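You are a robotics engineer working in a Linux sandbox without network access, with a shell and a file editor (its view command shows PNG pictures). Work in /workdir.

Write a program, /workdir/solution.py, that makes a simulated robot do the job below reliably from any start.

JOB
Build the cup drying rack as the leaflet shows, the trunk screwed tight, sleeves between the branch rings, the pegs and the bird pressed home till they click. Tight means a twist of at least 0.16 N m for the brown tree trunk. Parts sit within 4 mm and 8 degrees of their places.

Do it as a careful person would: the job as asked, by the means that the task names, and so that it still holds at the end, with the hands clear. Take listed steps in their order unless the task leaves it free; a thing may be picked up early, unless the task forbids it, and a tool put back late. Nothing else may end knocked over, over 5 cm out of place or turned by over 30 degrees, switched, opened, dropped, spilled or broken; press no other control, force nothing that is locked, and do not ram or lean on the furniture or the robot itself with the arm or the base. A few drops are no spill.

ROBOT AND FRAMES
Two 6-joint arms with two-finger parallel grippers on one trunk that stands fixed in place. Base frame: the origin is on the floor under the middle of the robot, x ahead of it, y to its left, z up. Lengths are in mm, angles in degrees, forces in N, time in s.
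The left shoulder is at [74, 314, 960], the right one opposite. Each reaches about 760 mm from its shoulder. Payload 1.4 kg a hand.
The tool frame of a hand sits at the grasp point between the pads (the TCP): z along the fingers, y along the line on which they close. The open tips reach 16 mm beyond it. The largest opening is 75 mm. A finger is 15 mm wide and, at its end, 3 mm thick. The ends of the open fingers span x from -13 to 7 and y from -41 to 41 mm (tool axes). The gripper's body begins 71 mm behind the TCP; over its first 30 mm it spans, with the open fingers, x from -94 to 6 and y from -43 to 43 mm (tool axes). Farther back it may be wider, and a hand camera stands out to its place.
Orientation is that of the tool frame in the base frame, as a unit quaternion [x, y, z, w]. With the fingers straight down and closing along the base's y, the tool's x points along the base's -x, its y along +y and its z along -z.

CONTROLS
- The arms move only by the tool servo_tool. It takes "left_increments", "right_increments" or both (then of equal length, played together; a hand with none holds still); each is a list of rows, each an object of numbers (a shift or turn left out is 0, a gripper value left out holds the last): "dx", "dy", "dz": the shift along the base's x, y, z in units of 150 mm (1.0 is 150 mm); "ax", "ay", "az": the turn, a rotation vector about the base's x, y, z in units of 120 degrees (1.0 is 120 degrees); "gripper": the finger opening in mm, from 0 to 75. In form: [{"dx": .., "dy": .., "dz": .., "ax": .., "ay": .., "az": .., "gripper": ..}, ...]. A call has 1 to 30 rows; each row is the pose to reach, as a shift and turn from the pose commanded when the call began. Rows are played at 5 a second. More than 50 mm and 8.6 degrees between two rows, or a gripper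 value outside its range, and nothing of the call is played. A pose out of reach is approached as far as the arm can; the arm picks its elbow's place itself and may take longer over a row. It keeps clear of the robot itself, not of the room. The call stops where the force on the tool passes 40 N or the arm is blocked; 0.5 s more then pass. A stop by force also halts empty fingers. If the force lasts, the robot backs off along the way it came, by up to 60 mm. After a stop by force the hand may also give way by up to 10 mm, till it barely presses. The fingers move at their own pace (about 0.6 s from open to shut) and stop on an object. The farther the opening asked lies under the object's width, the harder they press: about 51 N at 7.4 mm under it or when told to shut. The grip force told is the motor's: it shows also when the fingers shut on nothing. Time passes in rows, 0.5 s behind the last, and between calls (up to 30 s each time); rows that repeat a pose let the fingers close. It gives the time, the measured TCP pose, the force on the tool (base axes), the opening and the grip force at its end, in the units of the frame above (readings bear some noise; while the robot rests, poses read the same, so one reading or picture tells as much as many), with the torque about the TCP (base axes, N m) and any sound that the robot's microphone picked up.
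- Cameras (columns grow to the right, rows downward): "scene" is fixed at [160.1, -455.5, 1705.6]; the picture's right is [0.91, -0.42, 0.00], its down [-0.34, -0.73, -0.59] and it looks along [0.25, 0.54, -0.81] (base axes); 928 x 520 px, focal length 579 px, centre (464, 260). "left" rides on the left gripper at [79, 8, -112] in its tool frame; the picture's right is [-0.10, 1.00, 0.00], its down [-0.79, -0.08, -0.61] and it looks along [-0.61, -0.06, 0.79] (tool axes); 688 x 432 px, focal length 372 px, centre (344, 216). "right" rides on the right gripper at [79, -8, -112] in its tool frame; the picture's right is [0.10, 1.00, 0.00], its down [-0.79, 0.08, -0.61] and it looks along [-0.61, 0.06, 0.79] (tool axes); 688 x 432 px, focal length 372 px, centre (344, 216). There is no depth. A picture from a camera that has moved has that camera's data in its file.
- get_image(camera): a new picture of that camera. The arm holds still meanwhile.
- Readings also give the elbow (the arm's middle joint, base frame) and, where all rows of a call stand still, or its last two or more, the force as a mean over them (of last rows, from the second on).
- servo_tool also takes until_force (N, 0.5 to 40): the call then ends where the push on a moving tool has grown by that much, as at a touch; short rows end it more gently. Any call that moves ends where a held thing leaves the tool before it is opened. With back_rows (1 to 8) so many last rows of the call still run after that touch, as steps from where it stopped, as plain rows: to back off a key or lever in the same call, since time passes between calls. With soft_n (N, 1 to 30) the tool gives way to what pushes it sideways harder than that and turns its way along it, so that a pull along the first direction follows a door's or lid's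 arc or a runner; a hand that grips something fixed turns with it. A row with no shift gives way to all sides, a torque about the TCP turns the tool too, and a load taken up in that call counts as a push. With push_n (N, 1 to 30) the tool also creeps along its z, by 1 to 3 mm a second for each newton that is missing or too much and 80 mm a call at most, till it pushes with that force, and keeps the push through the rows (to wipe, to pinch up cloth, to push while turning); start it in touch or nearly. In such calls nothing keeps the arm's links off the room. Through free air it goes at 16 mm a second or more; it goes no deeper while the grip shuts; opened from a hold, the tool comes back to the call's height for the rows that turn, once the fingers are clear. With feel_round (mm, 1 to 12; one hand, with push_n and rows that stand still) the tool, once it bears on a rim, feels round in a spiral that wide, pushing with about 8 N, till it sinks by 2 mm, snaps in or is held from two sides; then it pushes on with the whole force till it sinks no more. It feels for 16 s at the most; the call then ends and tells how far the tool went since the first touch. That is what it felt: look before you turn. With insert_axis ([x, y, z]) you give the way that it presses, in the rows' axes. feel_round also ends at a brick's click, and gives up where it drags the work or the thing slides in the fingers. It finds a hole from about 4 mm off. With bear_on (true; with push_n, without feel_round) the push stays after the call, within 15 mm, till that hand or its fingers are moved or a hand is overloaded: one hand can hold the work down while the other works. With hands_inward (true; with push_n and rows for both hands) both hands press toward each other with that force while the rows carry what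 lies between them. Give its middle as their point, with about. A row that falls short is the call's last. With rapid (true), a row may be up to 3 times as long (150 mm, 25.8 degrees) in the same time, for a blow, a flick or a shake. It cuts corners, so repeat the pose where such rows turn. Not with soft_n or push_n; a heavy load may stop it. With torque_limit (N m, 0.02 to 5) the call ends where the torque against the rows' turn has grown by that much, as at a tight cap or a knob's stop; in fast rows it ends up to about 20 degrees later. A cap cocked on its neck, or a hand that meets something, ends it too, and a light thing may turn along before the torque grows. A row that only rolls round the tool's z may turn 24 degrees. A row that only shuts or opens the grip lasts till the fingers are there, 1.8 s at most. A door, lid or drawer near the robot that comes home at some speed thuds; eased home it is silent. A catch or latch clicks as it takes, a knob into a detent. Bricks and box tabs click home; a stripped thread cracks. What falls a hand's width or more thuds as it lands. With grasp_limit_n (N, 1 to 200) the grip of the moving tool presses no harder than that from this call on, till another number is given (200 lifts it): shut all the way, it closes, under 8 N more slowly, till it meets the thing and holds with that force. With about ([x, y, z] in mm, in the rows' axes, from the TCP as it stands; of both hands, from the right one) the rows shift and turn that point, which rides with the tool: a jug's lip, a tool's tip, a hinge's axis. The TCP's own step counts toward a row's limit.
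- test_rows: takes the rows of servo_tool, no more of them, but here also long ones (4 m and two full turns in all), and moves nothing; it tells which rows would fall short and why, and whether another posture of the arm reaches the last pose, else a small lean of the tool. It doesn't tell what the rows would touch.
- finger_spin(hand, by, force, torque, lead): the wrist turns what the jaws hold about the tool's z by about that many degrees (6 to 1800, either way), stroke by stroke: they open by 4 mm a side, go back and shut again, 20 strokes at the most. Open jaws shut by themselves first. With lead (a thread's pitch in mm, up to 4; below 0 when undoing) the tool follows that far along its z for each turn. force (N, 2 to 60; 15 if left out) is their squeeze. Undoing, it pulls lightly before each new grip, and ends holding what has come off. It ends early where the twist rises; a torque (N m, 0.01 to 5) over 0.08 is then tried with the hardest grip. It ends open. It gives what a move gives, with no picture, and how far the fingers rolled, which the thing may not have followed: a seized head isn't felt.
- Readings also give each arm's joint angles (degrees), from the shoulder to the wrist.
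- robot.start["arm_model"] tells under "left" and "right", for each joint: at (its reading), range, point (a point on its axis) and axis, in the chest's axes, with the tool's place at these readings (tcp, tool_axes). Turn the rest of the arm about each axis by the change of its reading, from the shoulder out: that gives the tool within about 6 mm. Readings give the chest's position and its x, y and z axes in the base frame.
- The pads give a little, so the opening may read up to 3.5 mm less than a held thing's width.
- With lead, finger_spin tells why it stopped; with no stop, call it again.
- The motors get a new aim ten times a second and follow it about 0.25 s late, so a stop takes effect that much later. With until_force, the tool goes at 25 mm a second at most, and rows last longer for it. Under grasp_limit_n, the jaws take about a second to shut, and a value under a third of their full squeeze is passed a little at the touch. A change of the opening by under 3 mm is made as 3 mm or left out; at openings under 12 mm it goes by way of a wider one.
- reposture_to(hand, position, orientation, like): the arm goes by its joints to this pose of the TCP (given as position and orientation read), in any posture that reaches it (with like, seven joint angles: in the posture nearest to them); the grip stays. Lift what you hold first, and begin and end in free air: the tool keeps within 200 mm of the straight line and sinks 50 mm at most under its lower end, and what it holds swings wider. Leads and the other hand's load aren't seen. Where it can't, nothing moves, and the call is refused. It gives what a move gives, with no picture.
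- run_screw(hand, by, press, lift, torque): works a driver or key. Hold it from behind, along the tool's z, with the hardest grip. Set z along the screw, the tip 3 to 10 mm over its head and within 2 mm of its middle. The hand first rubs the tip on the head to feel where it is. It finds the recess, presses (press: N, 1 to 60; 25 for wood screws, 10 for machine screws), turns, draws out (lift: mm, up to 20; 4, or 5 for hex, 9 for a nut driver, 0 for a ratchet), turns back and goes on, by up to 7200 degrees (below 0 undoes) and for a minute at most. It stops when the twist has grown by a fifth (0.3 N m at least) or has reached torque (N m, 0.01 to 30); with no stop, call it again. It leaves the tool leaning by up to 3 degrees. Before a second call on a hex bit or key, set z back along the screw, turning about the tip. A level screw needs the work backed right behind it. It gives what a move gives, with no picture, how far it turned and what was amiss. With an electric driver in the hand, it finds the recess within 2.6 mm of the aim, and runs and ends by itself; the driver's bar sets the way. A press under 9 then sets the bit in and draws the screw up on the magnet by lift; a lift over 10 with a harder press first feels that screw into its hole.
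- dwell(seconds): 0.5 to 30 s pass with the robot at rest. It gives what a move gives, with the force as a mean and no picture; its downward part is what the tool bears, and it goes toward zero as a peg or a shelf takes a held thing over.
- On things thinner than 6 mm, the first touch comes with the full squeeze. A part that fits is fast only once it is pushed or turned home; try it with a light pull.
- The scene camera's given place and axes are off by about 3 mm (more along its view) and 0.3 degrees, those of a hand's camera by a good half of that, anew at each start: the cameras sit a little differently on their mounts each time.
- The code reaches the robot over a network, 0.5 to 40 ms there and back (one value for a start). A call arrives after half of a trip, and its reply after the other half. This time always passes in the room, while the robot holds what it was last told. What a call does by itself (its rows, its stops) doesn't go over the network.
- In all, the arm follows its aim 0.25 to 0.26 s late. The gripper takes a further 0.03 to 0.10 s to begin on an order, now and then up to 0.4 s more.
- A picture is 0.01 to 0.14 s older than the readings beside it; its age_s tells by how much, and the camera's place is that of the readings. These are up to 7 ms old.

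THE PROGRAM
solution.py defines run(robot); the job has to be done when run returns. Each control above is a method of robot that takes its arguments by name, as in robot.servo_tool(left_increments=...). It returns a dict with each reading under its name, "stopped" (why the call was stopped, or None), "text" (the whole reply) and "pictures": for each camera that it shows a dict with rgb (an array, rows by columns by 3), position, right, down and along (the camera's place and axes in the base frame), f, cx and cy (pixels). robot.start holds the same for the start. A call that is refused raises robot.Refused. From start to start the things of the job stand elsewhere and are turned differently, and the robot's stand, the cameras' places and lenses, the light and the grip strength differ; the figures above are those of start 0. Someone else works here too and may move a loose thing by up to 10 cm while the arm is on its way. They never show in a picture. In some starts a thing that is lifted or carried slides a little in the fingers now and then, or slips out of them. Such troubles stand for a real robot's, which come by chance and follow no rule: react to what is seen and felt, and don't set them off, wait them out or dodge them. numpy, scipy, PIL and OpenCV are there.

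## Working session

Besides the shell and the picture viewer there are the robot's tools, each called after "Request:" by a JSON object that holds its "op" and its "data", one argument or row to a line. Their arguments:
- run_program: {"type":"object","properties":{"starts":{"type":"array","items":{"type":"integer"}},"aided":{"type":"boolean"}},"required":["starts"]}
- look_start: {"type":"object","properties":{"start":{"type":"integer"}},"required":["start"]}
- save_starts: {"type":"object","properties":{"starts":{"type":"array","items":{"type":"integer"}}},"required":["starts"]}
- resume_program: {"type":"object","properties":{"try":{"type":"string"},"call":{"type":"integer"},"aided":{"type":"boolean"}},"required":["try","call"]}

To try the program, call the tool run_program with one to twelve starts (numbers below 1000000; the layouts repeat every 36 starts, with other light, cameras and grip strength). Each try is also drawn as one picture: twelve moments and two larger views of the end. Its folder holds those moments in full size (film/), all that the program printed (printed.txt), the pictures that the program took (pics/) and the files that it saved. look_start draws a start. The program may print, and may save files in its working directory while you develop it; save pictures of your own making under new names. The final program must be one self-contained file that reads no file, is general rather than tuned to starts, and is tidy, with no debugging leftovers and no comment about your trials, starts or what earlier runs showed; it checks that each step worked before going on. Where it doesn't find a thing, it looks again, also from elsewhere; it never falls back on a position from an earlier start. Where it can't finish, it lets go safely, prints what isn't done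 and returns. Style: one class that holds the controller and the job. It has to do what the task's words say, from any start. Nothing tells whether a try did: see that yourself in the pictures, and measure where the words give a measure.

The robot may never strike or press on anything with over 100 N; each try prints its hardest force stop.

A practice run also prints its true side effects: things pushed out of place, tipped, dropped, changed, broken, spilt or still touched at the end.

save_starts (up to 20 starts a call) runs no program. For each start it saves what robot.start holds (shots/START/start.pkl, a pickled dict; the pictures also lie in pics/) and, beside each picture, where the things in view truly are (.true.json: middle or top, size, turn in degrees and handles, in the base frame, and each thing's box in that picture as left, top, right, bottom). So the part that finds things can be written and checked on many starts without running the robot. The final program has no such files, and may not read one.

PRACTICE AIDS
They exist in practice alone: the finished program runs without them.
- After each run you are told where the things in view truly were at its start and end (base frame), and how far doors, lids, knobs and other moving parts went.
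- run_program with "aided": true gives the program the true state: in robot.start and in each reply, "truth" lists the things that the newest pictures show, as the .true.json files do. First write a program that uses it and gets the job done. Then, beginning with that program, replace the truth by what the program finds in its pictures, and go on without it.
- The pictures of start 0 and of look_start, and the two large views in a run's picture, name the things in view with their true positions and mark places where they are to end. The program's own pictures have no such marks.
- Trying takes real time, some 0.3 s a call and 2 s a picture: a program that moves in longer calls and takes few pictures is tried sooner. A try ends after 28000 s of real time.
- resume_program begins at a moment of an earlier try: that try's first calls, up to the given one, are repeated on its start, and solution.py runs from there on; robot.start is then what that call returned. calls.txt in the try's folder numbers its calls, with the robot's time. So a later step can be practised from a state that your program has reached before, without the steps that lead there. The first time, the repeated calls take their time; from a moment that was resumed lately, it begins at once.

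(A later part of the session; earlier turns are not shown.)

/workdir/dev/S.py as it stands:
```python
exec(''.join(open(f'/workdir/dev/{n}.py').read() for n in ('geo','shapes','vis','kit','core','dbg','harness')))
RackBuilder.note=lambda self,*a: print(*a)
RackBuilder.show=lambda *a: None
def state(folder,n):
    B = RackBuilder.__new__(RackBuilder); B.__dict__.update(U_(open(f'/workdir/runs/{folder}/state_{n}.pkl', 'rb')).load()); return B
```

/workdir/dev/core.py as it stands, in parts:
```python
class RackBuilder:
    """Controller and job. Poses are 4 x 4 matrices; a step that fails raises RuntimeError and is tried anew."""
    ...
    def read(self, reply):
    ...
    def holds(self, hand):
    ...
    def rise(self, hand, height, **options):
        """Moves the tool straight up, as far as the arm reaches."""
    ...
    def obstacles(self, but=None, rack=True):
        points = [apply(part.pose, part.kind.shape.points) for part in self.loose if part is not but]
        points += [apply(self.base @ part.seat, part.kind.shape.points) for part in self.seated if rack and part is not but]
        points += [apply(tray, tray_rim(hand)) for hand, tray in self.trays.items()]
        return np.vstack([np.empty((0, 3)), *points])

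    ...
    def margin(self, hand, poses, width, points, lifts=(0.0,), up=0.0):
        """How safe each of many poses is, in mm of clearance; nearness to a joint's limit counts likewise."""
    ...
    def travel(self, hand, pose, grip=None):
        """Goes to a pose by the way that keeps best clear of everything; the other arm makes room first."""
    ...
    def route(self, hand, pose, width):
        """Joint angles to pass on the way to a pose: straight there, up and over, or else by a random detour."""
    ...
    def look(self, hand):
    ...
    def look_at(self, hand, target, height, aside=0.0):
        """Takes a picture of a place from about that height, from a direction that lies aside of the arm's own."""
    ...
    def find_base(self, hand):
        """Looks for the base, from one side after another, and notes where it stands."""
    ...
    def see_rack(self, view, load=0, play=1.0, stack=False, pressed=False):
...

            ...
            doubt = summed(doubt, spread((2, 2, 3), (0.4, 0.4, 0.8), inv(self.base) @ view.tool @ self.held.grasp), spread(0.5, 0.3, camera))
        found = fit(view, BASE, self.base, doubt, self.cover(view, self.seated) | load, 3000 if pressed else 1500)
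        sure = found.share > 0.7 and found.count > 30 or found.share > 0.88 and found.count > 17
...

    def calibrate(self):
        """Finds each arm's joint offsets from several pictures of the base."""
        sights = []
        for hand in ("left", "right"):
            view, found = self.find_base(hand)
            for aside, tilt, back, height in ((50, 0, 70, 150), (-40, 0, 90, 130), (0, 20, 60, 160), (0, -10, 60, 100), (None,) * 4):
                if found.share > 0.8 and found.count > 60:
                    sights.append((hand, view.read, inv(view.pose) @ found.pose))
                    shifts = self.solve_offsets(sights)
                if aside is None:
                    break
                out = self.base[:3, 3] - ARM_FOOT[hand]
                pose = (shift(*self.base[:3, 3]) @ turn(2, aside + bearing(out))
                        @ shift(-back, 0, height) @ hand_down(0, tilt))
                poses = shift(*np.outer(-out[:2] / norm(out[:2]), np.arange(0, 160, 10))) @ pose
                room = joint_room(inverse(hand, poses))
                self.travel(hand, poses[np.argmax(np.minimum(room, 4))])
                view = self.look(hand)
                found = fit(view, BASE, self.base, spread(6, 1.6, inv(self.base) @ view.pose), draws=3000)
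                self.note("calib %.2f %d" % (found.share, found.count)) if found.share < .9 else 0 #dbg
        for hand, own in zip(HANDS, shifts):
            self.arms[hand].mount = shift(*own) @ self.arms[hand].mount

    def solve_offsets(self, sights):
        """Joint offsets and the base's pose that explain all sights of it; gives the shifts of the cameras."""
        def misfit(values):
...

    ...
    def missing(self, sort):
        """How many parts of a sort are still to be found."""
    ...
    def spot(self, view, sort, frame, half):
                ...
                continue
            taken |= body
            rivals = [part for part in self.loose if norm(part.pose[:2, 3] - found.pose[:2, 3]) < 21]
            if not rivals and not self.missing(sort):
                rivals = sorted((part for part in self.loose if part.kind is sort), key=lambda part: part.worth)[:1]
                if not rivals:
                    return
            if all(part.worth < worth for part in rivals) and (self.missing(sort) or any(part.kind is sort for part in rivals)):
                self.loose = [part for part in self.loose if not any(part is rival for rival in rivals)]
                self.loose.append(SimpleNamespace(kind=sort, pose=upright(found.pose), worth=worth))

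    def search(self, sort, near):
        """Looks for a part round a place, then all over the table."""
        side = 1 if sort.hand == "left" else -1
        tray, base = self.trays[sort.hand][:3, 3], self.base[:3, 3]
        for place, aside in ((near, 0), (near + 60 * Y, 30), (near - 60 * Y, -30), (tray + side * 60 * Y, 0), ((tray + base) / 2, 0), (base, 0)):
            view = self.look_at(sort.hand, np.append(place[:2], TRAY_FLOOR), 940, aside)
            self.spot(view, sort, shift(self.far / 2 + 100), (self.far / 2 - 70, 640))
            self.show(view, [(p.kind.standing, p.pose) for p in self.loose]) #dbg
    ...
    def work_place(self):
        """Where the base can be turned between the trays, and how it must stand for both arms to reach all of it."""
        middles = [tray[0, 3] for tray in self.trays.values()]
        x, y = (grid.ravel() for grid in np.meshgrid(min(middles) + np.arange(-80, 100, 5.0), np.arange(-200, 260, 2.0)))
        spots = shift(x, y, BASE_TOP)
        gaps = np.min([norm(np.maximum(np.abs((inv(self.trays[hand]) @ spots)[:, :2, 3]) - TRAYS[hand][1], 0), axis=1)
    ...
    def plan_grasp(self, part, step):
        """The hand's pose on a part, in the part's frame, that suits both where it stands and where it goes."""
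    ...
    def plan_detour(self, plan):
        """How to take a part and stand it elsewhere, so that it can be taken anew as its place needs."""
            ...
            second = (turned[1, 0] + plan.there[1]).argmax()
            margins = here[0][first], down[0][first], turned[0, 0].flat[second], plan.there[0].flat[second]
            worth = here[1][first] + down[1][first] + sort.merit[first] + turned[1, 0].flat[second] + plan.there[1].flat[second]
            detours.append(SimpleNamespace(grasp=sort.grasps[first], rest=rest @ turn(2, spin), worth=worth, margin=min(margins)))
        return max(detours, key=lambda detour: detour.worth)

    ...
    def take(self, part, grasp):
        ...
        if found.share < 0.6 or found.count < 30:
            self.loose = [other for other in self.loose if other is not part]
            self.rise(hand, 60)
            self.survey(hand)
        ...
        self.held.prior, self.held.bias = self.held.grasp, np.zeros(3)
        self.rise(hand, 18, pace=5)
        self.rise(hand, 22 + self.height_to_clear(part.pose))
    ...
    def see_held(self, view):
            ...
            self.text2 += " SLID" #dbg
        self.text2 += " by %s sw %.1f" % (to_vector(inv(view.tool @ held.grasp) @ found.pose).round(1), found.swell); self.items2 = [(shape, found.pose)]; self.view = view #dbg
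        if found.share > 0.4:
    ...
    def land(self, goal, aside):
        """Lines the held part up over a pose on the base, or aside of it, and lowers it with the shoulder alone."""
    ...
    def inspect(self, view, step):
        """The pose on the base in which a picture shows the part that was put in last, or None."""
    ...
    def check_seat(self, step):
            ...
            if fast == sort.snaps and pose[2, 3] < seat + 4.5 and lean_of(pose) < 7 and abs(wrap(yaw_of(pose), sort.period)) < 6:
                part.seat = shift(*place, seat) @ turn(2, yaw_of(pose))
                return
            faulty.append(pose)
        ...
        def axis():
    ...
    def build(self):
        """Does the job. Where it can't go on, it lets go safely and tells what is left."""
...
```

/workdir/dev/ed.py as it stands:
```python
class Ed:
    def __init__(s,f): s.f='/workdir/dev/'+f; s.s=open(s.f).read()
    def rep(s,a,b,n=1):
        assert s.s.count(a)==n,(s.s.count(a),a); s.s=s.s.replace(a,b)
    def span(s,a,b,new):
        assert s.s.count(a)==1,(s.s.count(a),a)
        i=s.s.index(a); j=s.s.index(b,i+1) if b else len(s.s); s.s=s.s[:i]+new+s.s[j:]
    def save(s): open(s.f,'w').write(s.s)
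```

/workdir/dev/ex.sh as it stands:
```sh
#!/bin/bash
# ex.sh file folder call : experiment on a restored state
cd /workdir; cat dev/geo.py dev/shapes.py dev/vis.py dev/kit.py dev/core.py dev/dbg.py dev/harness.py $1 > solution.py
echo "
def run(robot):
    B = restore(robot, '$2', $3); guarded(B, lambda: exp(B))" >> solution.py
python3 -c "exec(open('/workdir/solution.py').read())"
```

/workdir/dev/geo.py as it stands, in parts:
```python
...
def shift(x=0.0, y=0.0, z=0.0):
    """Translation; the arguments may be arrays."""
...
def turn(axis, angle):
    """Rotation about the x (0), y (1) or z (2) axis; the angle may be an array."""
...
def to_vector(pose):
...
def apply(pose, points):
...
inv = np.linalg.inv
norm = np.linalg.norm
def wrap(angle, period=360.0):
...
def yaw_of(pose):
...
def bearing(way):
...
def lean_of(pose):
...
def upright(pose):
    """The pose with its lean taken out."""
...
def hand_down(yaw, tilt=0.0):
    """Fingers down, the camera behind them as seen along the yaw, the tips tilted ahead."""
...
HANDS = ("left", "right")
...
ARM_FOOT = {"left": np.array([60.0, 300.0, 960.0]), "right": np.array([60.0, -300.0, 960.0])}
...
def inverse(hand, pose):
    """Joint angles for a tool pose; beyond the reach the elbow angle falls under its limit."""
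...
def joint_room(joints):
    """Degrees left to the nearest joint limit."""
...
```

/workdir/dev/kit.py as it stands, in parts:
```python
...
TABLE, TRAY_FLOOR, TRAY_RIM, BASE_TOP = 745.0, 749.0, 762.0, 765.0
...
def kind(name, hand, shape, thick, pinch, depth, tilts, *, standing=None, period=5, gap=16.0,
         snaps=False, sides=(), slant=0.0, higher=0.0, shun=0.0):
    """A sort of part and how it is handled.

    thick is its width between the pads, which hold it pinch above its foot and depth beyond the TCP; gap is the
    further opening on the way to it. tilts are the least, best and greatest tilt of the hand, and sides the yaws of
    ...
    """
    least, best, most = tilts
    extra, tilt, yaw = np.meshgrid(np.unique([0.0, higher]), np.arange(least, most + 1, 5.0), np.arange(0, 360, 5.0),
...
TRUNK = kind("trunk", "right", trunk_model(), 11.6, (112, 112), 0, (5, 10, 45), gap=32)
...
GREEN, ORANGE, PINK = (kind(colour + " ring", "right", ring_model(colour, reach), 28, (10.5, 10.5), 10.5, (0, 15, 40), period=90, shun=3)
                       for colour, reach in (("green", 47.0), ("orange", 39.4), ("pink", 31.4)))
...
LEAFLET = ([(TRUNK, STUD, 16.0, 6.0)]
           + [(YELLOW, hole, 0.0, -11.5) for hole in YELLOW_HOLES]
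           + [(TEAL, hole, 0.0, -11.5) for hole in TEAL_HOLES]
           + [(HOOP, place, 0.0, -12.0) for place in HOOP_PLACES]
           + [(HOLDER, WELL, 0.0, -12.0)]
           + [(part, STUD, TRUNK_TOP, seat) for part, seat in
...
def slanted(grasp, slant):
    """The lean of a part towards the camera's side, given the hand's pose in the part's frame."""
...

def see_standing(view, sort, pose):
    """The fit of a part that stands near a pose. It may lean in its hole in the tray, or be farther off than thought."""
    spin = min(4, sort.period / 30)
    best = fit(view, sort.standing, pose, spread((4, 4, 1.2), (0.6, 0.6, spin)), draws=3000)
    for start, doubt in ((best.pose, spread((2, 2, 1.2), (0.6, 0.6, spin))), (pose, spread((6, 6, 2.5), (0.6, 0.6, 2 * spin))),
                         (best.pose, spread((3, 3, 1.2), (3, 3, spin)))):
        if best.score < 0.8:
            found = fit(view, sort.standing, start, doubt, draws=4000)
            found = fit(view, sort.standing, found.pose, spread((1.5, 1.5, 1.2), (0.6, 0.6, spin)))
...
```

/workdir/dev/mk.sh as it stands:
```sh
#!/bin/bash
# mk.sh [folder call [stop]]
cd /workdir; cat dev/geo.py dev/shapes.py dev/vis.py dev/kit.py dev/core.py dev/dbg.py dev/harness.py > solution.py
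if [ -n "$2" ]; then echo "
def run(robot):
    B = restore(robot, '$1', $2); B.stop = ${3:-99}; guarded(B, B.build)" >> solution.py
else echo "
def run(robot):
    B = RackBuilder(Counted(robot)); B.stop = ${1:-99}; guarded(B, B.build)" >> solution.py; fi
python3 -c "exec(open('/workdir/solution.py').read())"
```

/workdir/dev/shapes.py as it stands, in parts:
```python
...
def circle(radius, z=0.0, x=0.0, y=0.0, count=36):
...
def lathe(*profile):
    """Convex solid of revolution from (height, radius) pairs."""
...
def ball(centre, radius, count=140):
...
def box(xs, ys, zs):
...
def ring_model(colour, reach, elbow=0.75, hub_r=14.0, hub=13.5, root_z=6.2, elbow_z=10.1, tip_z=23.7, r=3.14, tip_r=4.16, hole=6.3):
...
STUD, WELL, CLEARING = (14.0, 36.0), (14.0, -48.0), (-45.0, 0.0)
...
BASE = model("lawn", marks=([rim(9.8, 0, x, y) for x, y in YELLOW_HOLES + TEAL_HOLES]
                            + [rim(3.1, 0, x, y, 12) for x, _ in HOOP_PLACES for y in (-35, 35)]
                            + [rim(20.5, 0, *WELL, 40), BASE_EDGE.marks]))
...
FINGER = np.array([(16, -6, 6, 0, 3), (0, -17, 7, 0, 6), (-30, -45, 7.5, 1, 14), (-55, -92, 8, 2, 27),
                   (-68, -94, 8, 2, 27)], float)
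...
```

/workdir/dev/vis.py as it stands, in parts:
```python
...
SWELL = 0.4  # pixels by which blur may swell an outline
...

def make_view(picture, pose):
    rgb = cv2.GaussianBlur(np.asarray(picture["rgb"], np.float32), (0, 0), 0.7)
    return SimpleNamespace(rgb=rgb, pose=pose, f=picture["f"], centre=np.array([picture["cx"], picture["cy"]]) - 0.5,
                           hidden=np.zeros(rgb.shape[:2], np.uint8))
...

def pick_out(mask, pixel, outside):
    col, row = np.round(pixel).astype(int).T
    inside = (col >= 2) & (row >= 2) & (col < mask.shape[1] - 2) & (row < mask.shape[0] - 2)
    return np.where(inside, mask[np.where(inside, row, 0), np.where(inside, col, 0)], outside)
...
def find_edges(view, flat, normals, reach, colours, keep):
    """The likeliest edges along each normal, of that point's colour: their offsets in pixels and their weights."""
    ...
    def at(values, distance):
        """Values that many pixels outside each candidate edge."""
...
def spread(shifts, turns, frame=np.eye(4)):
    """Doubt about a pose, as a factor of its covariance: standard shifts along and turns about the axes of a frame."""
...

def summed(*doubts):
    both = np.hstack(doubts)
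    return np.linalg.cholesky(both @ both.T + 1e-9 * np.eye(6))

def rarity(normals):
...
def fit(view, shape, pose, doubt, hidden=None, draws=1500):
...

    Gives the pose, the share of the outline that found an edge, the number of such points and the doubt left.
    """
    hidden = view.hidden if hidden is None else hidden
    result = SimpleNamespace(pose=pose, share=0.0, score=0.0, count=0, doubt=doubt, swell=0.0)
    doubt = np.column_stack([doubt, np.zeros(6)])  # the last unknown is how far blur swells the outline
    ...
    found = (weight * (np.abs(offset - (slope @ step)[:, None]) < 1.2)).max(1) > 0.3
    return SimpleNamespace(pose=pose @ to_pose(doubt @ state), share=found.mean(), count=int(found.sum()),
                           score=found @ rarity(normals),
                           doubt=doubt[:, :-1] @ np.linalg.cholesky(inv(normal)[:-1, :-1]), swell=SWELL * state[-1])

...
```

Request:
{"op": "resume_program", "data": {
  "try": "047_start96",
  "call": 497,
  "aided": true
}}

```text
start 96: the program ran to its end; ended at 924 s after 34 calls; force stops 0; side effects: none; picture: runs/051_start96/film.png
truly, at the start (base frame, mm): green rack base middle [447.0, -28.0, 763.0], turned -100.0 degrees; white plate hoop middle [351.0, 309.0, 784.0], turned -90.0 degrees; white plate hoop middle [351.0, 269.0, 784.0], turned -90.0 degrees; white plate hoop middle [351.0, 229.0, 784.0], turned -90.0 degrees; white plate hoop middle [352.0, 189.0, 784.0], turned -90.0 degrees; blue spoon holder middle [325.0, -242.0, 775.0], turned 92.0 degrees; large green branch ring middle [520.0, -252.0, 762.0], turned 92.0 degrees; brown trunk sleeve middle [375.0, -346.0, 759.0], turned 92.0 degrees; medium orange branch ring middle [418.0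, -249.0, 762.0], turned 92.0 degrees; brown trunk sleeve middle [373.0, -386.0, 759.0], turned 90.0 degrees; small pink branch ring middle [445.0, -369.0, 762.0], turned 92.0 degrees; short yellow peg middle [471.0, 325.0, 780.0], turned 90.0 degrees; short yellow peg middle [471.0, 275.0, 780.0], turned 90.0 degrees; short yellow peg middle [471.0, 225.0, 780.0], turned 90.0 degrees; short yellow peg middle [472.0, 175.0, 780.0], turned 90.0 degrees; tall teal peg middle [521.0, 325.0, 803.0], turned 90.0 degrees
truly, at the end (base frame, mm): green rack base middle [383.0, -25.0, 763.0], turned 36.0 degrees; white plate hoop middle [358.0, -43.0, 788.0], turned -145.0 degrees; white plate hoop middle [337.0, -57.0, 789.0], turned -144.0 degrees; white plate hoop middle [314.0, -74.0, 788.0], turned -145.0 degrees; white plate hoop middle [352.0, 189.0, 784.0], turned -90.0 degrees; blue spoon holder middle [325.0, -242.0, 775.0], turned 92.0 degrees; large green branch ring middle [520.0, -252.0, 762.0], turned 92.0 degrees; brown trunk sleeve middle [375.0, -346.0, 759.0], turned 92.0 degrees; medium orange branch ring middle [418.0, -249.0, 762.0], turned 92.0 degrees; brown trunk sleeve middle [373.0, -386.0, 759.0], turned 90.0 degrees; small pink branch ring middle [445.0, -369.0, 762.0], turned 92.0 degrees; short yellow peg middle [452.0, 0.0, 784.0], turned 44.0 degrees; short yellow peg middle [429.0, 32.0, 784.0], turned 31.0 degrees; short yellow peg middle [475.0, -33.0, 784.0], turned 66.0 degrees; short yellow peg middle [405.0, 65.0, 784.0], turned 66.0 degrees; tall teal peg middle [486.0, 24.0, 807.0], turned 66.0 degrees
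CRASH 531 AttributeError("Can't get local object 'exp.<locals>.bad'")
seated 12 calls 531 real 77
```

```bash
cd /workdir; grep -v " at \[" runs/051_start96/log.txt | cut -c1-150
```

```text
 497 CHECKPOINT step 11 t=0
 497 plan hoop [343. 233. 748.] worth 15.9 margin 4.1
 497 take hoop [343. 233. 748.] tilt 10 z 64 [-13.  16. 126.  28.  -2. -12.]
 500   seen 0.84/190 [ 0.2 -0.9  0.8  0.4 -0.4 -0.3]
 503   grip 10.9 off [ 0.9 -0.7  0.4 -0.2  0.  -0.1] moved [-0.2  0.1  0.2]
 506   lifted held 0.88/155 w0.88 by [ 1.5 -0.  -1.2  0.1 -0.5  0.6] sw -0.5
 506   enter margin 5.1 [-57.  44.  76.  49.   0.  -1.]
 520       lined up in 8 [-0.6 -0.2  0.2] from 1.3 [[-0.1, 0.1, nan], [-0.5, -0.1, nan], [-0.2, -0.0, nan], [0.5, -0.1, nan], [0.4, nan, nan], [0.5, -
 521       dropped [-84.    1.8  -2.6]
 524   IN hoop attempt (0.3, 0) []
 529   freed 0.95/231 lean 1.1
 531   CHECK hoop 0.97/223 [0.6 0.2 0.5] lean 0.3 yaw -0.1 click False base 0.98/112 by [ 1.4  0.2  1.1 -0.3 -0.1  0.2]
 531 CRASH Traceback (most recent call last):
  File "solution.py", line 1879, in guarded
    try: f()
         ~^^
  File "solution.py", line 1923, in <lambda>
    B = restore(robot, '047_start96', 497); guarded(B, lambda: exp(B))
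                                                               ~~~^^^
  File "solution.py", line 1920, in exp
    B.build()
    ~~~~~~~^^
  File "solution.py", line 1809, in build
    self.assemble()
    ~~~~~~~~~~~~~^^
  File "solution.py", line 1779, in assemble
    self.checkpoint("step %d" % len(self.seated)) #dbg
    ~~~~~~~~~~~~~~~^^^^^^^^^^^^^^^^^^^^^^^^^^^^^^
  File "solution.py", line 1872, in _checkpoint
    P_(open(f'state_{self.robot.n}.pkl', 'wb')).dump(d); self.note('CHECKPOINT', tag, 't=%.0f' % (time.time() - T0))
    ~~~~~~~~~~~~~~~~~~~~~~~~~~~~~~~~~~~~~~~~~~~~~~~~^^^
AttributeError: Can't get local object 'exp.<locals>.bad'
```

```bash
cd /workdir; cat > dev/e25.py <<'EOF'
def exp(B):
    def bad(self, step, goal): 
        self.land(goal, (6, 0)); raise RuntimeError("test trouble")
    RackBuilder.enter = bad; B.stop = 13
    RackBuilder.persist = lambda self, action, *a: action(*a)
    B.build()
EOF
dev/ex.sh dev/e25.py 047_start96 497
```

```text
(no output)
```

Request:
{"op": "resume_program", "data": {
  "try": "047_start96",
  "call": 497,
  "aided": true
}}

```text
start 96: the program ran to its end; ended at 933 s after 35 calls; force stops 0; side effects: none; picture: runs/052_start96/film.png
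truly, at the start (base frame, mm): green rack base middle [447.0, -28.0, 763.0], turned -100.0 degrees; white plate hoop middle [351.0, 309.0, 784.0], turned -90.0 degrees; white plate hoop middle [351.0, 269.0, 784.0], turned -90.0 degrees; white plate hoop middle [351.0, 229.0, 784.0], turned -90.0 degrees; white plate hoop middle [352.0, 189.0, 784.0], turned -90.0 degrees; blue spoon holder middle [325.0, -242.0, 775.0], turned 92.0 degrees; large green branch ring middle [520.0, -252.0, 762.0], turned 92.0 degrees; brown trunk sleeve middle [375.0, -346.0, 759.0], turned 92.0 degrees; medium orange branch ring middle [418.0, -249.0, 762.0], turned 92.0 degrees; brown trunk sleeve middle [373.0, -386.0, 759.0], turned 90.0 degrees; small pink branch ring middle [445.0, -369.0, 762.0], turned 92.0 degrees; short yellow peg middle [471.0, 325.0, 780.0], turned 90.0 degrees; short yellow peg middle [471.0, 275.0, 780.0], turned 90.0 degrees; short yellow peg middle [471.0, 225.0, 780.0], turned 90.0 degrees; short yellow peg middle [472.0, 175.0, 780.0], turned 90.0 degrees; tall teal peg middle [521.0, 325.0, 803.0], turned 90.0 degrees
truly, at the end (base frame, mm): green rack base middle [383.0, -25.0, 763.0], turned 36.0 degrees; white plate hoop middle [358.0, -43.0, 788.0], turned -145.0 degrees; white plate hoop middle [337.0, -57.0, 789.0], turned -145.0 degrees; white plate hoop middle [352.0, 229.0, 784.0], turned -89.0 degrees; white plate hoop middle [352.0, 189.0, 784.0], turned -90.0 degrees; blue spoon holder middle [325.0, -242.0, 775.0], turned 92.0 degrees; large green branch ring middle [520.0, -252.0, 762.0], turned 92.0 degrees; brown trunk sleeve middle [375.0, -346.0, 759.0], turned 92.0 degrees; medium orange branch ring middle [418.0, -249.0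, 762.0], turned 92.0 degrees; brown trunk sleeve middle [373.0, -386.0, 759.0], turned 90.0 degrees; small pink branch ring middle [445.0, -369.0, 762.0], turned 92.0 degrees; short yellow peg middle [452.0, 0.0, 784.0], turned 44.0 degrees; short yellow peg middle [429.0, 32.0, 784.0], turned 31.0 degrees; short yellow peg middle [475.0, -33.0, 784.0], turned 66.0 degrees; short yellow peg middle [405.0, 65.0, 784.0], turned 66.0 degrees; tall teal peg middle [463.0, 56.0, 807.0], turned 49.0 degrees
Not done or not sure: test trouble; not put in: hoop, hoop, holder, green ring, sleeve, orange ring, sleeve, pink ring, bird
seated 11 calls 532 real 74
```

```bash
cd /workdir; cat > dev/final.sh <<'EOF'
#!/bin/bash
cd /workdir; out=${1:-solution.py}
{ cat dev/geo.py dev/shapes.py dev/vis.py dev/kit.py; grep -v '#dbg$' dev/core.py; printf '\n\ndef run(robot):\n    RackBuilder(robot).build()\n'; } > $out
python3 -c "exec(open('$out').read())"
EOF
chmod +x dev/final.sh; dev/final.sh /tmp/f.py; wc /tmp/f.py; python3 -m pyflakes /tmp/f.py 2>&1 | head; awk 'length>120{print NR": "length": "$0}' /tmp/f.py
```

```text
 1770 11662 95531 /tmp/f.py
python3.13: No module named pyflakes
225: 121:     solids = [lathe((pin, collar_r), (pin + collar, collar_r)), np.vstack([circle(r, pin), ball((0, 0, length - r), r)])]
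234: 132: def ring_model(colour, reach, elbow=0.75, hub_r=14.0, hub=13.5, root_z=6.2, elbow_z=10.1, tip_z=23.7, r=3.14, tip_r=4.16, hole=6.3):
291: 121:         cuts = [box(xs, side * (width / 2 + ys), (z,)) for z, xs, ys in zip(FINGER[:, 0], FINGER[:, 1:3], FINGER[:, 3:])]
438: 122:     inner, outer = np.max([at(like, -1.5), at(like, -2.5), 0.8 * at(like, -4), 0.6 * at(like, -6)], axis=0), at(like, 2.5)
444: 122:     weight = ((here >= before) & (here > after)) * contrast ** 2 / (contrast ** 2 + 0.09 ** 2) * inner * (1 - 0.5 * outer)
480: 130:         trials = np.vstack([best, best[dice.integers(12, size=draws // 2)] + dice.standard_normal((draws // 2, size)) @ factor.T])
506: 130:         offset, weight = find_edges(view, flats[0] + SWELL * state[-1] * normals, normals, reach, colours, 6 if stage == 0 else 3)
632: 137: GREEN, ORANGE, PINK = (kind(colour + " ring", "right", ring_model(colour, reach), 28, (10.5, 10.5), 10.5, (0, 15, 40), period=90, shun=3)
677: 121:     """The fit of a part that stands near a pose. It may lean in its hole in the tray, or be farther off than thought."""
680: 127:     for start, doubt in ((best.pose, spread((2, 2, 1.2), (0.6, 0.6, spin))), (pose, spread((6, 6, 2.5), (0.6, 0.6, 2 * spin))),
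815: 124:         points += [apply(self.base @ part.seat, part.kind.shape.points) for part in self.seated if rack and part is not but]
875: 122:         for height, pull in ((30, 0), (60, 0), (60, 60), (110, 0), (110, 70), (170, 0), (170, 90), (230, 70), (230, 150)):
881: 122:             middle = ends[0] + dice.uniform(0.2, 1) * (ends[1] - ends[0]) + dice.normal(size=6) * (16, 12, 12, 20, 12, 12)
987: 123:         doubt = spread(2.5, 0.7, camera) if self.base_doubt is None else summed(self.base_doubt, spread(0.3, 0.08, camera))
990: 141:             doubt = summed(doubt, spread((2, 2, 3), (0.4, 0.4, 0.8), inv(self.base) @ view.tool @ self.held.grasp), spread(0.5, 0.3, camera))
1010: 133:             for aside, tilt, back, height in ((50, 0, 70, 150), (-40, 0, 90, 130), (0, 20, 60, 160), (0, -10, 60, 100), (None,) * 4):
1031: 125:             errors = [own[hand] / (0.7, 0.8, 1.0, 2.0, 1.5, 2.0, 1.2, 1.2, 1.2) for hand in HANDS] + [[values[2] - BASE_TOP]]
1095: 128:             if all(part.worth < worth for part in rivals) and (self.missing(sort) or any(part.kind is sort for part in rivals)):
1103: 145:         for place, aside in ((near, 0), (near + 60 * Y, 30), (near - 60 * Y, -30), (tray + side * 60 * Y, 0), ((tray + base) / 2, 0), (base, 0)):
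1114: 121:         x, y = (grid.ravel() for grid in np.meshgrid(min(middles) + np.arange(-80, 100, 5.0), np.arange(-200, 260, 2.0)))
1141: 122:         holds, points, plans = shift(*WELL, -5) @ hand_down(yaw, tilt) @ shift(z=-10), self.obstacles(rack=False)[::3], []
1147: 127:                 margins[k, live] = np.minimum(margins[k - 1, live], self.margin(hand, way[k] @ holds[live], 32, points, up=40))
1149: 125:             worth = steps + np.minimum(margins[steps - 1, np.arange(len(holds))], 12) / 6 - tilt / 30 + (hand == self.active)
1238: 128:             worth = here[1][first] + down[1][first] + sort.merit[first] + turned[1, 0].flat[second] + plan.there[1].flat[second]
1239: 130:             detours.append(SimpleNamespace(grasp=sort.grasps[first], rest=rest @ turn(2, spin), worth=worth, margin=min(margins)))
1286: 128:         self.held = SimpleNamespace(kind=sort, hand=hand, grasp=inv(tool) @ part.pose, origin=part.pose, share=1.0, tried=False)
1333: 133:             slides = [shift(z=z) for z in (0, -7, 7, -14, 14)] + [pads @ turn(1, angle) @ held.prior for angle in (-12, 12, -24, 24)]
1362: 121:         """Sees the held part and the rack in one picture; gives the part's pose on the base and whether that is sure."""
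1428: 122:         goal = goal @ shift(*apply(turn(2, yaw_of(grasp)), (aside[0] - 0.2 * slant, aside[1], 0))) @ slanted(grasp, slant)
1451: 126:         """Drags the foot of a part, which has landed that far short of its place, lightly across; gives whether it caught."""
1538: 121:         self.seated.append(SimpleNamespace(kind=sort, seat=shift(*place, seat) @ turn(2, yaw_of(inv(self.base) @ pose))))
1574: 150:             view = self.look(sort.hand) if aside is None else self.look_at(sort.hand, apply(self.base, (*place, seat)), BASE_TOP + entry + 110, aside)
1578: 129:             if fast == sort.snaps and pose[2, 3] < seat + 4.5 and lean_of(pose) < 7 and abs(wrap(yaw_of(pose), sort.period)) < 6:
1598: 123:         margins = self.margin(TRUNK.hand, shift(*apply(self.base, (*STUD, 3))) @ holds, 45, self.obstacles(self.seated[0]))
```

```bash
cd /workdir/dev; cat > /tmp/p.py <<'EOF'
exec(open('ed.py').read())
e=Ed('shapes.py')
e.rep("""    solids = [lathe((pin, collar_r), (pin + collar, collar_r)), np.vstack([circle(r, pin), ball((0, 0, length - r), r)])]
""","""    solids = [lathe((pin, collar_r), (pin + collar, collar_r)),
              np.vstack([circle(r, pin), ball((0, 0, length - r), r)])]
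""")
e.rep("root_z=6.2, elbow_z=10.1, tip_z=23.7, r=3.14, tip_r=4.16, hole=6.3):","root_z=6.2, elbow_z=10.1, tip_z=23.7,\n               r=3.14, tip_r=4.16, hole=6.3):")
e.rep("""        cuts = [box(xs, side * (width / 2 + ys), (z,)) for z, xs, ys in zip(FINGER[:, 0], FINGER[:, 1:3], FINGER[:, 3:])]
""","""        cuts = [box(cut[1:3], side * (width / 2 + cut[3:]), cut[:1]) for cut in FINGER]
""")
e.save()
e=Ed('vis.py')
e.rep("""    inner, outer = np.max([at(like, -1.5), at(like, -2.5), 0.8 * at(like, -4), 0.6 * at(like, -6)], axis=0), at(like, 2.5)
""","""    inner = np.max([at(like, -1.5), at(like, -2.5), 0.8 * at(like, -4), 0.6 * at(like, -6)], axis=0)
    outer = at(like, 2.5)
""")
e.rep("""    weight = ((here >= before) & (here > after)) * contrast ** 2 / (contrast ** 2 + 0.09 ** 2) * inner * (1 - 0.5 * outer)
""","""    peak = (here >= before) & (here > after)
    weight = peak * contrast ** 2 / (contrast ** 2 + 0.09 ** 2) * inner * (1 - 0.5 * outer)
""")
e.rep("""        trials = np.vstack([best, best[dice.integers(12, size=draws // 2)] + dice.standard_normal((draws // 2, size)) @ factor.T])
""","""        parents = best[dice.integers(12, size=draws // 2)]
        trials = np.vstack([best, parents + dice.standard_normal(parents.shape) @ factor.T])
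""")
e.rep("""        offset, weight = find_edges(view, flats[0] + SWELL * state[-1] * normals, normals, reach, colours, 6 if stage == 0 else 3)
""","""        swollen = flats[0] + SWELL * state[-1] * normals
        offset, weight = find_edges(view, swollen, normals, reach, colours, 6 if stage == 0 else 3)
""")
e.rep("count=0, doubt=doubt, swell=0.0)","count=0, doubt=doubt)")
e.rep("""count=int(found.sum()),
                           score=found @ rarity(normals),
                           doubt=doubt[:, :-1] @ np.linalg.cholesky(inv(normal)[:-1, :-1]), swell=SWELL * state[-1])""",
"""count=int(found.sum()),
                           score=found @ rarity(normals),
                           doubt=doubt[:, :-1] @ np.linalg.cholesky(inv(normal)[:-1, :-1]))""")
e.rep("""    Gives the pose, the share of the outline that found an edge, the number of such points and the doubt left.
""","""    Gives the pose, the doubt left, and the outline's points that found an edge: their count, their share, and as
    score their share weighted by rarity.
""")
e.rep("def make_view(picture, pose):\n","def make_view(picture, pose):\n    \"\"\"A picture with its camera's pose and lens, and a mask of what is hidden in it.\"\"\"\n")
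e.rep("def pick_out(mask, pixel, outside):\n","def pick_out(mask, pixel, outside):\n    \"\"\"A mask's values at pixels, with a stand-in for those outside the picture.\"\"\"\n")
e.rep("def summed(*doubts):\n","def summed(*doubts):\n    \"\"\"The doubt that independent doubts add up to.\"\"\"\n")
e.save()
e=Ed('kit.py')
e.rep("""GREEN, ORANGE, PINK = (kind(colour + " ring", "right", ring_model(colour, reach), 28, (10.5, 10.5), 10.5, (0, 15, 40), period=90, shun=3)
""","""GREEN, ORANGE, PINK = (kind(colour + " ring", "right", ring_model(colour, reach), 28, (10.5, 10.5), 10.5, (0, 15, 40),
                            period=90, shun=3)
""")
e.span('    thick is its width between the pads','    least, best, most','''    thick: its width between the pads; gap: the further opening on the way to it.
    pinch: the least and greatest height above its foot at which it is held; higher: a second grip that much above.
    depth: how far beyond the TCP it is held; shun: how far a much tilted hand stays back from its axis.
    tilts: the least, best and greatest tilt of the hand; sides: the yaws of the hand that fit its faces.
    standing: what shows of it where it is planted in its tray; period: the turn after which it looks the same.
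    snaps: whether it clicks home; slant: its lean as it is put into its place.
    """
''')
e.span('def see_standing(','        if best.score < 0.8','''def see_standing(view, sort, pose):
    """The fit of a part that stands near a pose. It may lean in its hole, or be farther off than thought."""
    spin = min(4, sort.period / 30)
    best = fit(view, sort.standing, pose, spread((4, 4, 1.2), (0.6, 0.6, spin)), draws=3000)
    for start, doubt in ((best.pose, spread((2, 2, 1.2), (0.6, 0.6, spin))),
                         (pose, spread((6, 6, 2.5), (0.6, 0.6, 2 * spin))),
                         (best.pose, spread((3, 3, 1.2), (3, 3, spin)))):
''')
e.save()
e=Ed('core.py')
e.rep("""        points = [apply(part.pose, part.kind.shape.points) for part in self.loose if part is not but]
        points += [apply(self.base @ part.seat, part.kind.shape.points) for part in self.seated if rack and part is not but]
""","""        \"\"\"Points on the trays' rims, the loose parts and, with rack, the seated ones; one part may be left out.\"\"\"
        parts = [(part, part.pose) for part in self.loose]
        parts += [(part, self.base @ part.seat) for part in self.seated if rack]
        points = [apply(pose, part.kind.shape.points) for part, pose in parts if part is not but]
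""")
e.rep("""        for height, pull in ((30, 0), (60, 0), (60, 60), (110, 0), (110, 70), (170, 0), (170, 90), (230, 70), (230, 150)):
""","""        for height, pull in zip((30, 60, 60, 110, 110, 170, 170, 230, 230), (0, 0, 60, 0, 70, 0, 90, 70, 150)):
""")
e.rep("""            middle = ends[0] + dice.uniform(0.2, 1) * (ends[1] - ends[0]) + dice.normal(size=6) * (16, 12, 12, 20, 12, 12)
            vias = [via for via in (lifted[0], middle - (0, 8, 8, 0, 0, 0), lifted[1]) if joint_room(via) > 5]
""","""            middle = ends[0] + dice.uniform(0.2, 1) * (ends[1] - ends[0])
            middle += dice.normal((0, -8, -8, 0, 0, 0), (16, 12, 12, 20, 12, 12))
            vias = [via for via in (lifted[0], middle, lifted[1]) if joint_room(via) > 5]
""")
e.span("        doubt = spread(2.5, 0.7, camera) if self.base_doubt","        found = fit(view, BASE, self.base, doubt, self.cover","""        doubt = spread(2.5, 0.7, camera)
        if self.base_doubt is not None:
            doubt = summed(self.base_doubt, spread(0.3, 0.08, camera))
        doubt = summed(doubt, spread((play, play, 0), (0, 0, 0.5 * play)))
        if pressed:
            foot = inv(self.base) @ view.tool @ self.held.grasp
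            doubt = summed(doubt, spread((2, 2, 3), (0.4, 0.4, 0.8), foot), spread(0.5, 0.3, camera))
""")
e.span("    def calibrate(self):","    def solve_offsets",'''    def calibrate(self):
        """Finds each arm's joint offsets and its camera's place from several pictures of the base."""
        sights, cameras = [], np.zeros((2, 3))
        for hand in HANDS:
            view, found = self.find_base(hand)
            for viewpoint in (None, (50, 0, 70, 150), (-40, 0, 90, 130), (0, 20, 60, 160), (0, -10, 60, 100)):
                if viewpoint:
                    view = self.look_round(hand, *viewpoint)
                    found = fit(view, BASE, self.base, spread(6, 1.6, inv(self.base) @ view.pose), draws=3000)
                    self.note("calib %.2f %d" % (found.share, found.count)) if found.share < .9 else 0 #dbg
                if found.share > 0.8 and found.count > 60:
                    sights.append((hand, view.read, inv(view.pose) @ found.pose))
                    cameras = self.solve_offsets(sights)
        for hand, camera in zip(HANDS, cameras):
            self.arms[hand].mount = shift(*camera) @ self.arms[hand].mount

    def look_round(self, hand, aside, tilt, back, height):
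        """Takes a picture of the base from a pose relative to it, drawn in as far as the arm's reach asks."""
        out = self.base[:3, 3] - ARM_FOOT[hand]
        pose = shift(*self.base[:3, 3]) @ turn(2, aside + bearing(out)) @ shift(-back, 0, height) @ hand_down(0, tilt)
        poses = shift(*np.outer(-out[:2] / norm(out[:2]), np.arange(0, 160, 10))) @ pose
        self.travel(hand, poses[np.argmax(np.minimum(joint_room(inverse(hand, poses)), 4))])
        return self.look(hand)

''')
e.rep("""            errors = [own[hand] / (0.7, 0.8, 1.0, 2.0, 1.5, 2.0, 1.2, 1.2, 1.2) for hand in HANDS] + [[values[2] - BASE_TOP]]
""","""            errors = [own[hand] / (0.7, 0.8, 1.0, 2.0, 1.5, 2.0, 1.2, 1.2, 1.2) for hand in HANDS]
            errors.append([values[2] - BASE_TOP])
""")
e.span("            taken |= body\n","    def search(self",'''            taken |= body
            self.register(SimpleNamespace(kind=sort, pose=upright(found.pose), worth=worth))

    def register(self, new):
        """Counts a part as loose, in the stead of those that were seen less well at its place or are too many."""
        rivals = [part for part in self.loose if norm((part.pose - new.pose)[:2, 3]) < 21]
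        if not rivals and not self.missing(new.kind):
            rivals = sorted((part for part in self.loose if part.kind is new.kind), key=lambda part: part.worth)[:1]
        room = self.missing(new.kind) or any(part.kind is new.kind for part in rivals)
        if room and all(part.worth < new.worth for part in rivals):
            self.forget(*rivals)
            self.loose.append(new)

    def forget(self, *parts):
        self.loose = [part for part in self.loose if not any(part is gone for gone in parts)]

''')
e.rep("            self.loose = [other for other in self.loose if other is not part]\n            self.rise","            self.forget(part)\n            self.rise")
e.rep("        self.loose = [other for other in self.loose if other is not part]\n","        self.forget(part)\n")
e.rep("""        for place, aside in ((near, 0), (near + 60 * Y, 30), (near - 60 * Y, -30), (tray + side * 60 * Y, 0), ((tray + base) / 2, 0), (base, 0)):
""","""        places = (near, near + 60 * Y, near - 60 * Y, tray + side * 60 * Y, (tray + base) / 2, base)
        for place, aside in zip(places, (0, 30, -30, 0, 0, 0)):
""")
e.rep("""        middles = [tray[0, 3] for tray in self.trays.values()]
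        x, y = (grid.ravel() for grid in np.meshgrid(min(middles) + np.arange(-80, 100, 5.0), np.arange(-200, 260, 2.0)))
""","""        middle = min(tray[0, 3] for tray in self.trays.values())
        x, y = (grid.ravel() for grid in np.meshgrid(middle + np.arange(-80, 100, 5.0), np.arange(-200, 260, 2.0)))
""")
e.rep("""        holds, points, plans = shift(*WELL, -5) @ hand_down(yaw, tilt) @ shift(z=-10), self.obstacles(rack=False)[::3], []
""","""        holds = shift(*WELL, -5) @ hand_down(yaw, tilt) @ shift(z=-10)
        points, plans = self.obstacles(rack=False)[::3], []
""")
e.rep("""                margins[k, live] = np.minimum(margins[k - 1, live], self.margin(hand, way[k] @ holds[live], 32, points, up=40))
""","""                ahead = self.margin(hand, way[k] @ holds[live], 32, points, up=40)
                margins[k, live] = np.minimum(margins[k - 1, live], ahead)
""")
e.rep("""            worth = steps + np.minimum(margins[steps - 1, np.arange(len(holds))], 12) / 6 - tilt / 30 + (hand == self.active)
""","""            least = margins[steps - 1, np.arange(len(holds))]
            worth = steps + np.minimum(least, 12) / 6 - tilt / 30 + (hand == self.active)
""")
e.span("            margins = here[0][first], down[0][first]","        return max(detours","""            margins, worths = np.transpose([here[:, *first], down[:, *first], turned.reshape(2, -1)[:, second],
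                                            plan.there.reshape(2, -1)[:, second]])
            detours.append(SimpleNamespace(grasp=sort.grasps[first], rest=rest @ turn(2, spin),
                                           worth=worths.sum() + sort.merit[first], margin=margins.min()))
""")
e.span("        self.held = SimpleNamespace(kind=sort, hand=hand, grasp","        self.rise(hand, 18, pace=5)","""        lie = inv(tool) @ part.pose
        lie[1, 3] -= apply(lie, grasp[2, 3] * Z)[1]  # the fingers have centred it
        doubt = summed(found.doubt, spread((0.5, 1.5, 0.5), (1.2, 0.5, 1.5), inv(lie)))
        self.held = SimpleNamespace(kind=sort, hand=hand, origin=part.pose, grasp=lie, prior=lie, doubt=doubt,
                                    bias=np.zeros(3), share=1.0, tried=False)
""")
e.rep("""            slides = [shift(z=z) for z in (0, -7, 7, -14, 14)] + [pads @ turn(1, angle) @ held.prior for angle in (-12, 12, -24, 24)]
""","""            slides = [shift(z=z) for z in (0, -7, 7, -14, 14)]
            slides += [pads @ turn(1, angle) @ held.prior for angle in (-12, 12, -24, 24)]
""")
e.rep('" by %s sw %.1f" % (to_vector(inv(view.tool @ held.grasp) @ found.pose).round(1), found.swell)','" by %s" % to_vector(inv(view.tool @ held.grasp) @ found.pose).round(1)')
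e.rep("Sees the held part and the rack in one picture; gives the part's pose on the base and whether that is sure.","Sees the held part and the rack in one picture; gives the part's pose on the base, and if that is sure.")
e.rep("""        goal = goal @ shift(*apply(turn(2, yaw_of(grasp)), (aside[0] - 0.2 * slant, aside[1], 0))) @ slanted(grasp, slant)
""","""        offset = apply(turn(2, yaw_of(grasp)), (aside[0] - 0.2 * slant, aside[1], 0))
        goal = goal @ shift(*offset) @ slanted(grasp, slant)
""")
e.rep("Drags the foot of a part, which has landed that far short of its place, lightly across; gives whether it caught.","Drags a part that has landed that far from its place lightly across it; gives whether it caught.")
e.rep("""        self.seated.append(SimpleNamespace(kind=sort, seat=shift(*place, seat) @ turn(2, yaw_of(inv(self.base) @ pose))))
""","""        yaw = yaw_of(inv(self.base) @ pose)
        self.seated.append(SimpleNamespace(kind=sort, seat=shift(*place, seat) @ turn(2, yaw)))
""")
e.span("            view = self.look(sort.hand) if aside is None else","                part.seat = shift(*place, seat) @ turn(2, yaw_of(pose))\n                return","""            if aside is None:
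                view = self.look(sort.hand)
            else:
                view = self.look_at(sort.hand, apply(self.base, (*place, seat)), BASE_TOP + entry + 110, aside)
            pose = self.inspect(view, step)
            if pose is None:
                continue
            aligned = lean_of(pose) < 7 and abs(wrap(yaw_of(pose), sort.period)) < 6
            if fast == sort.snaps and pose[2, 3] < seat + 4.5 and aligned:
""")
e.rep("""        margins = self.margin(TRUNK.hand, shift(*apply(self.base, (*STUD, 3))) @ holds, 45, self.obstacles(self.seated[0]))
""","""        axis = shift(*apply(self.base, (*STUD, 3)))
        margins = self.margin(TRUNK.hand, axis @ holds, 45, self.obstacles(self.seated[0]))
""")
e.save()
EOF
python3 /tmp/p.py; cd ..; dev/final.sh /tmp/f.py; awk 'length>120{print NR": "length": "$0}' /tmp/f.py; grep -n "swell" /tmp/f.py; grep -n "def plan_detour" -A20 /tmp/f.py
```

```text
329:SWELL = 0.4  # pixels by which blur may swell an outline
500:    doubt = np.column_stack([doubt, np.zeros(6)])  # the last unknown is how far blur swells the outline
1259:    def plan_detour(self, plan):
1260-        """How to take a part and stand it elsewhere, so that it can be taken anew as its place needs."""
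1261-        part, sort, rest = plan.part, plan.part.kind, self.better_place(plan.part)
1262-        here = np.full((2,) + sort.fits.shape, -50.0)
1263-        here[:, sort.fits] = self.rate_stand(sort, part.pose, sort.grasps[sort.fits], part)
1264-        midway, detours = self.rate_stand(sort, rest, sort.grasps, part), []
1265-        for spin in range(0, sort.period, 15):
1266-            turned = np.roll(midway, -spin // 5, axis=-1)
1267-            down = best_spin(sort, turned)
1268-            first = np.unravel_index((here[1] + down[1] + sort.merit).argmax(), sort.fits.shape)
1269-            second = (turned[1, 0] + plan.there[1]).argmax()
1270-            margins, worths = np.transpose([here[:, *first], down[:, *first], turned.reshape(2, -1)[:, second],
1271-                                            plan.there.reshape(2, -1)[:, second]])
1272-            detours.append(SimpleNamespace(grasp=sort.grasps[first], rest=rest @ turn(2, spin),
1273-                                           worth=worths.sum() + sort.merit[first], margin=margins.min()))
1274-        return max(detours, key=lambda detour: detour.worth)
1275-
1276-    def fetch(self, step):
1277-        """Takes a part for a step. One that can't be held as its place needs is first stood somewhere better."""
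1278-        sort = step[0]
1279-        if not any(part.kind is sort for part in self.loose):
```

```bash
cd /workdir/dev; cat > /tmp/p.py <<'EOF'
exec(open('ed.py').read())
e=Ed('core.py')
e.span("            first = np.unravel_index((here[1] + down[1]","        return max(detours","""            first, second = (here[1] + down[1] + sort.merit).argmax(), (turned[1, 0] + plan.there[1]).argmax()
            stages = ((here, first), (down, first), (turned, second), (plan.there, second))
            margins, worths = np.transpose([rating.reshape(2, -1)[:, k] for rating, k in stages])
            detours.append(SimpleNamespace(grasp=sort.grasps.reshape(-1, 4, 4)[first], rest=rest @ turn(2, spin),
                                           worth=worths.sum() + sort.merit.flat[first], margin=margins.min()))
""")
e.save()
EOF
python3 /tmp/p.py; cat > h5.py <<'EOF'
exec(open('S.py').read())
import re
f='047_start107'; L=open(f'/workdir/runs/{f}/log.txt').read()
for k in (19,16):
    n=int(re.search(r'(\d+) CHECKPOINT step %d '%k,L).group(1)); B=state(f,n)
    p=[p for p in B.loose if p.kind is LEAFLET[k][0]][0]; plan=B.plan_grasp(p,LEAFLET[k]); d=B.plan_detour(plan); print(plan.margin,plan.worth,d.margin,d.worth,to_vector(d.rest))
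    B.route('right',shift(z=40)@p.pose@plan.grasp,40)
EOF
python3 h5.py; cd ..; dev/mk.sh
```

```text
3.9992243262479974 13.858119339628058 4.523661462254495 34.47658258888233 [ 436.26 -164.03  749.      0.      0.    -45.  ]
6.6915892533050165 17.14923930844057 6.6915892533050165 35.16532929024197 [ 436.26 -164.03  749.      0.      0.     15.  ]
```

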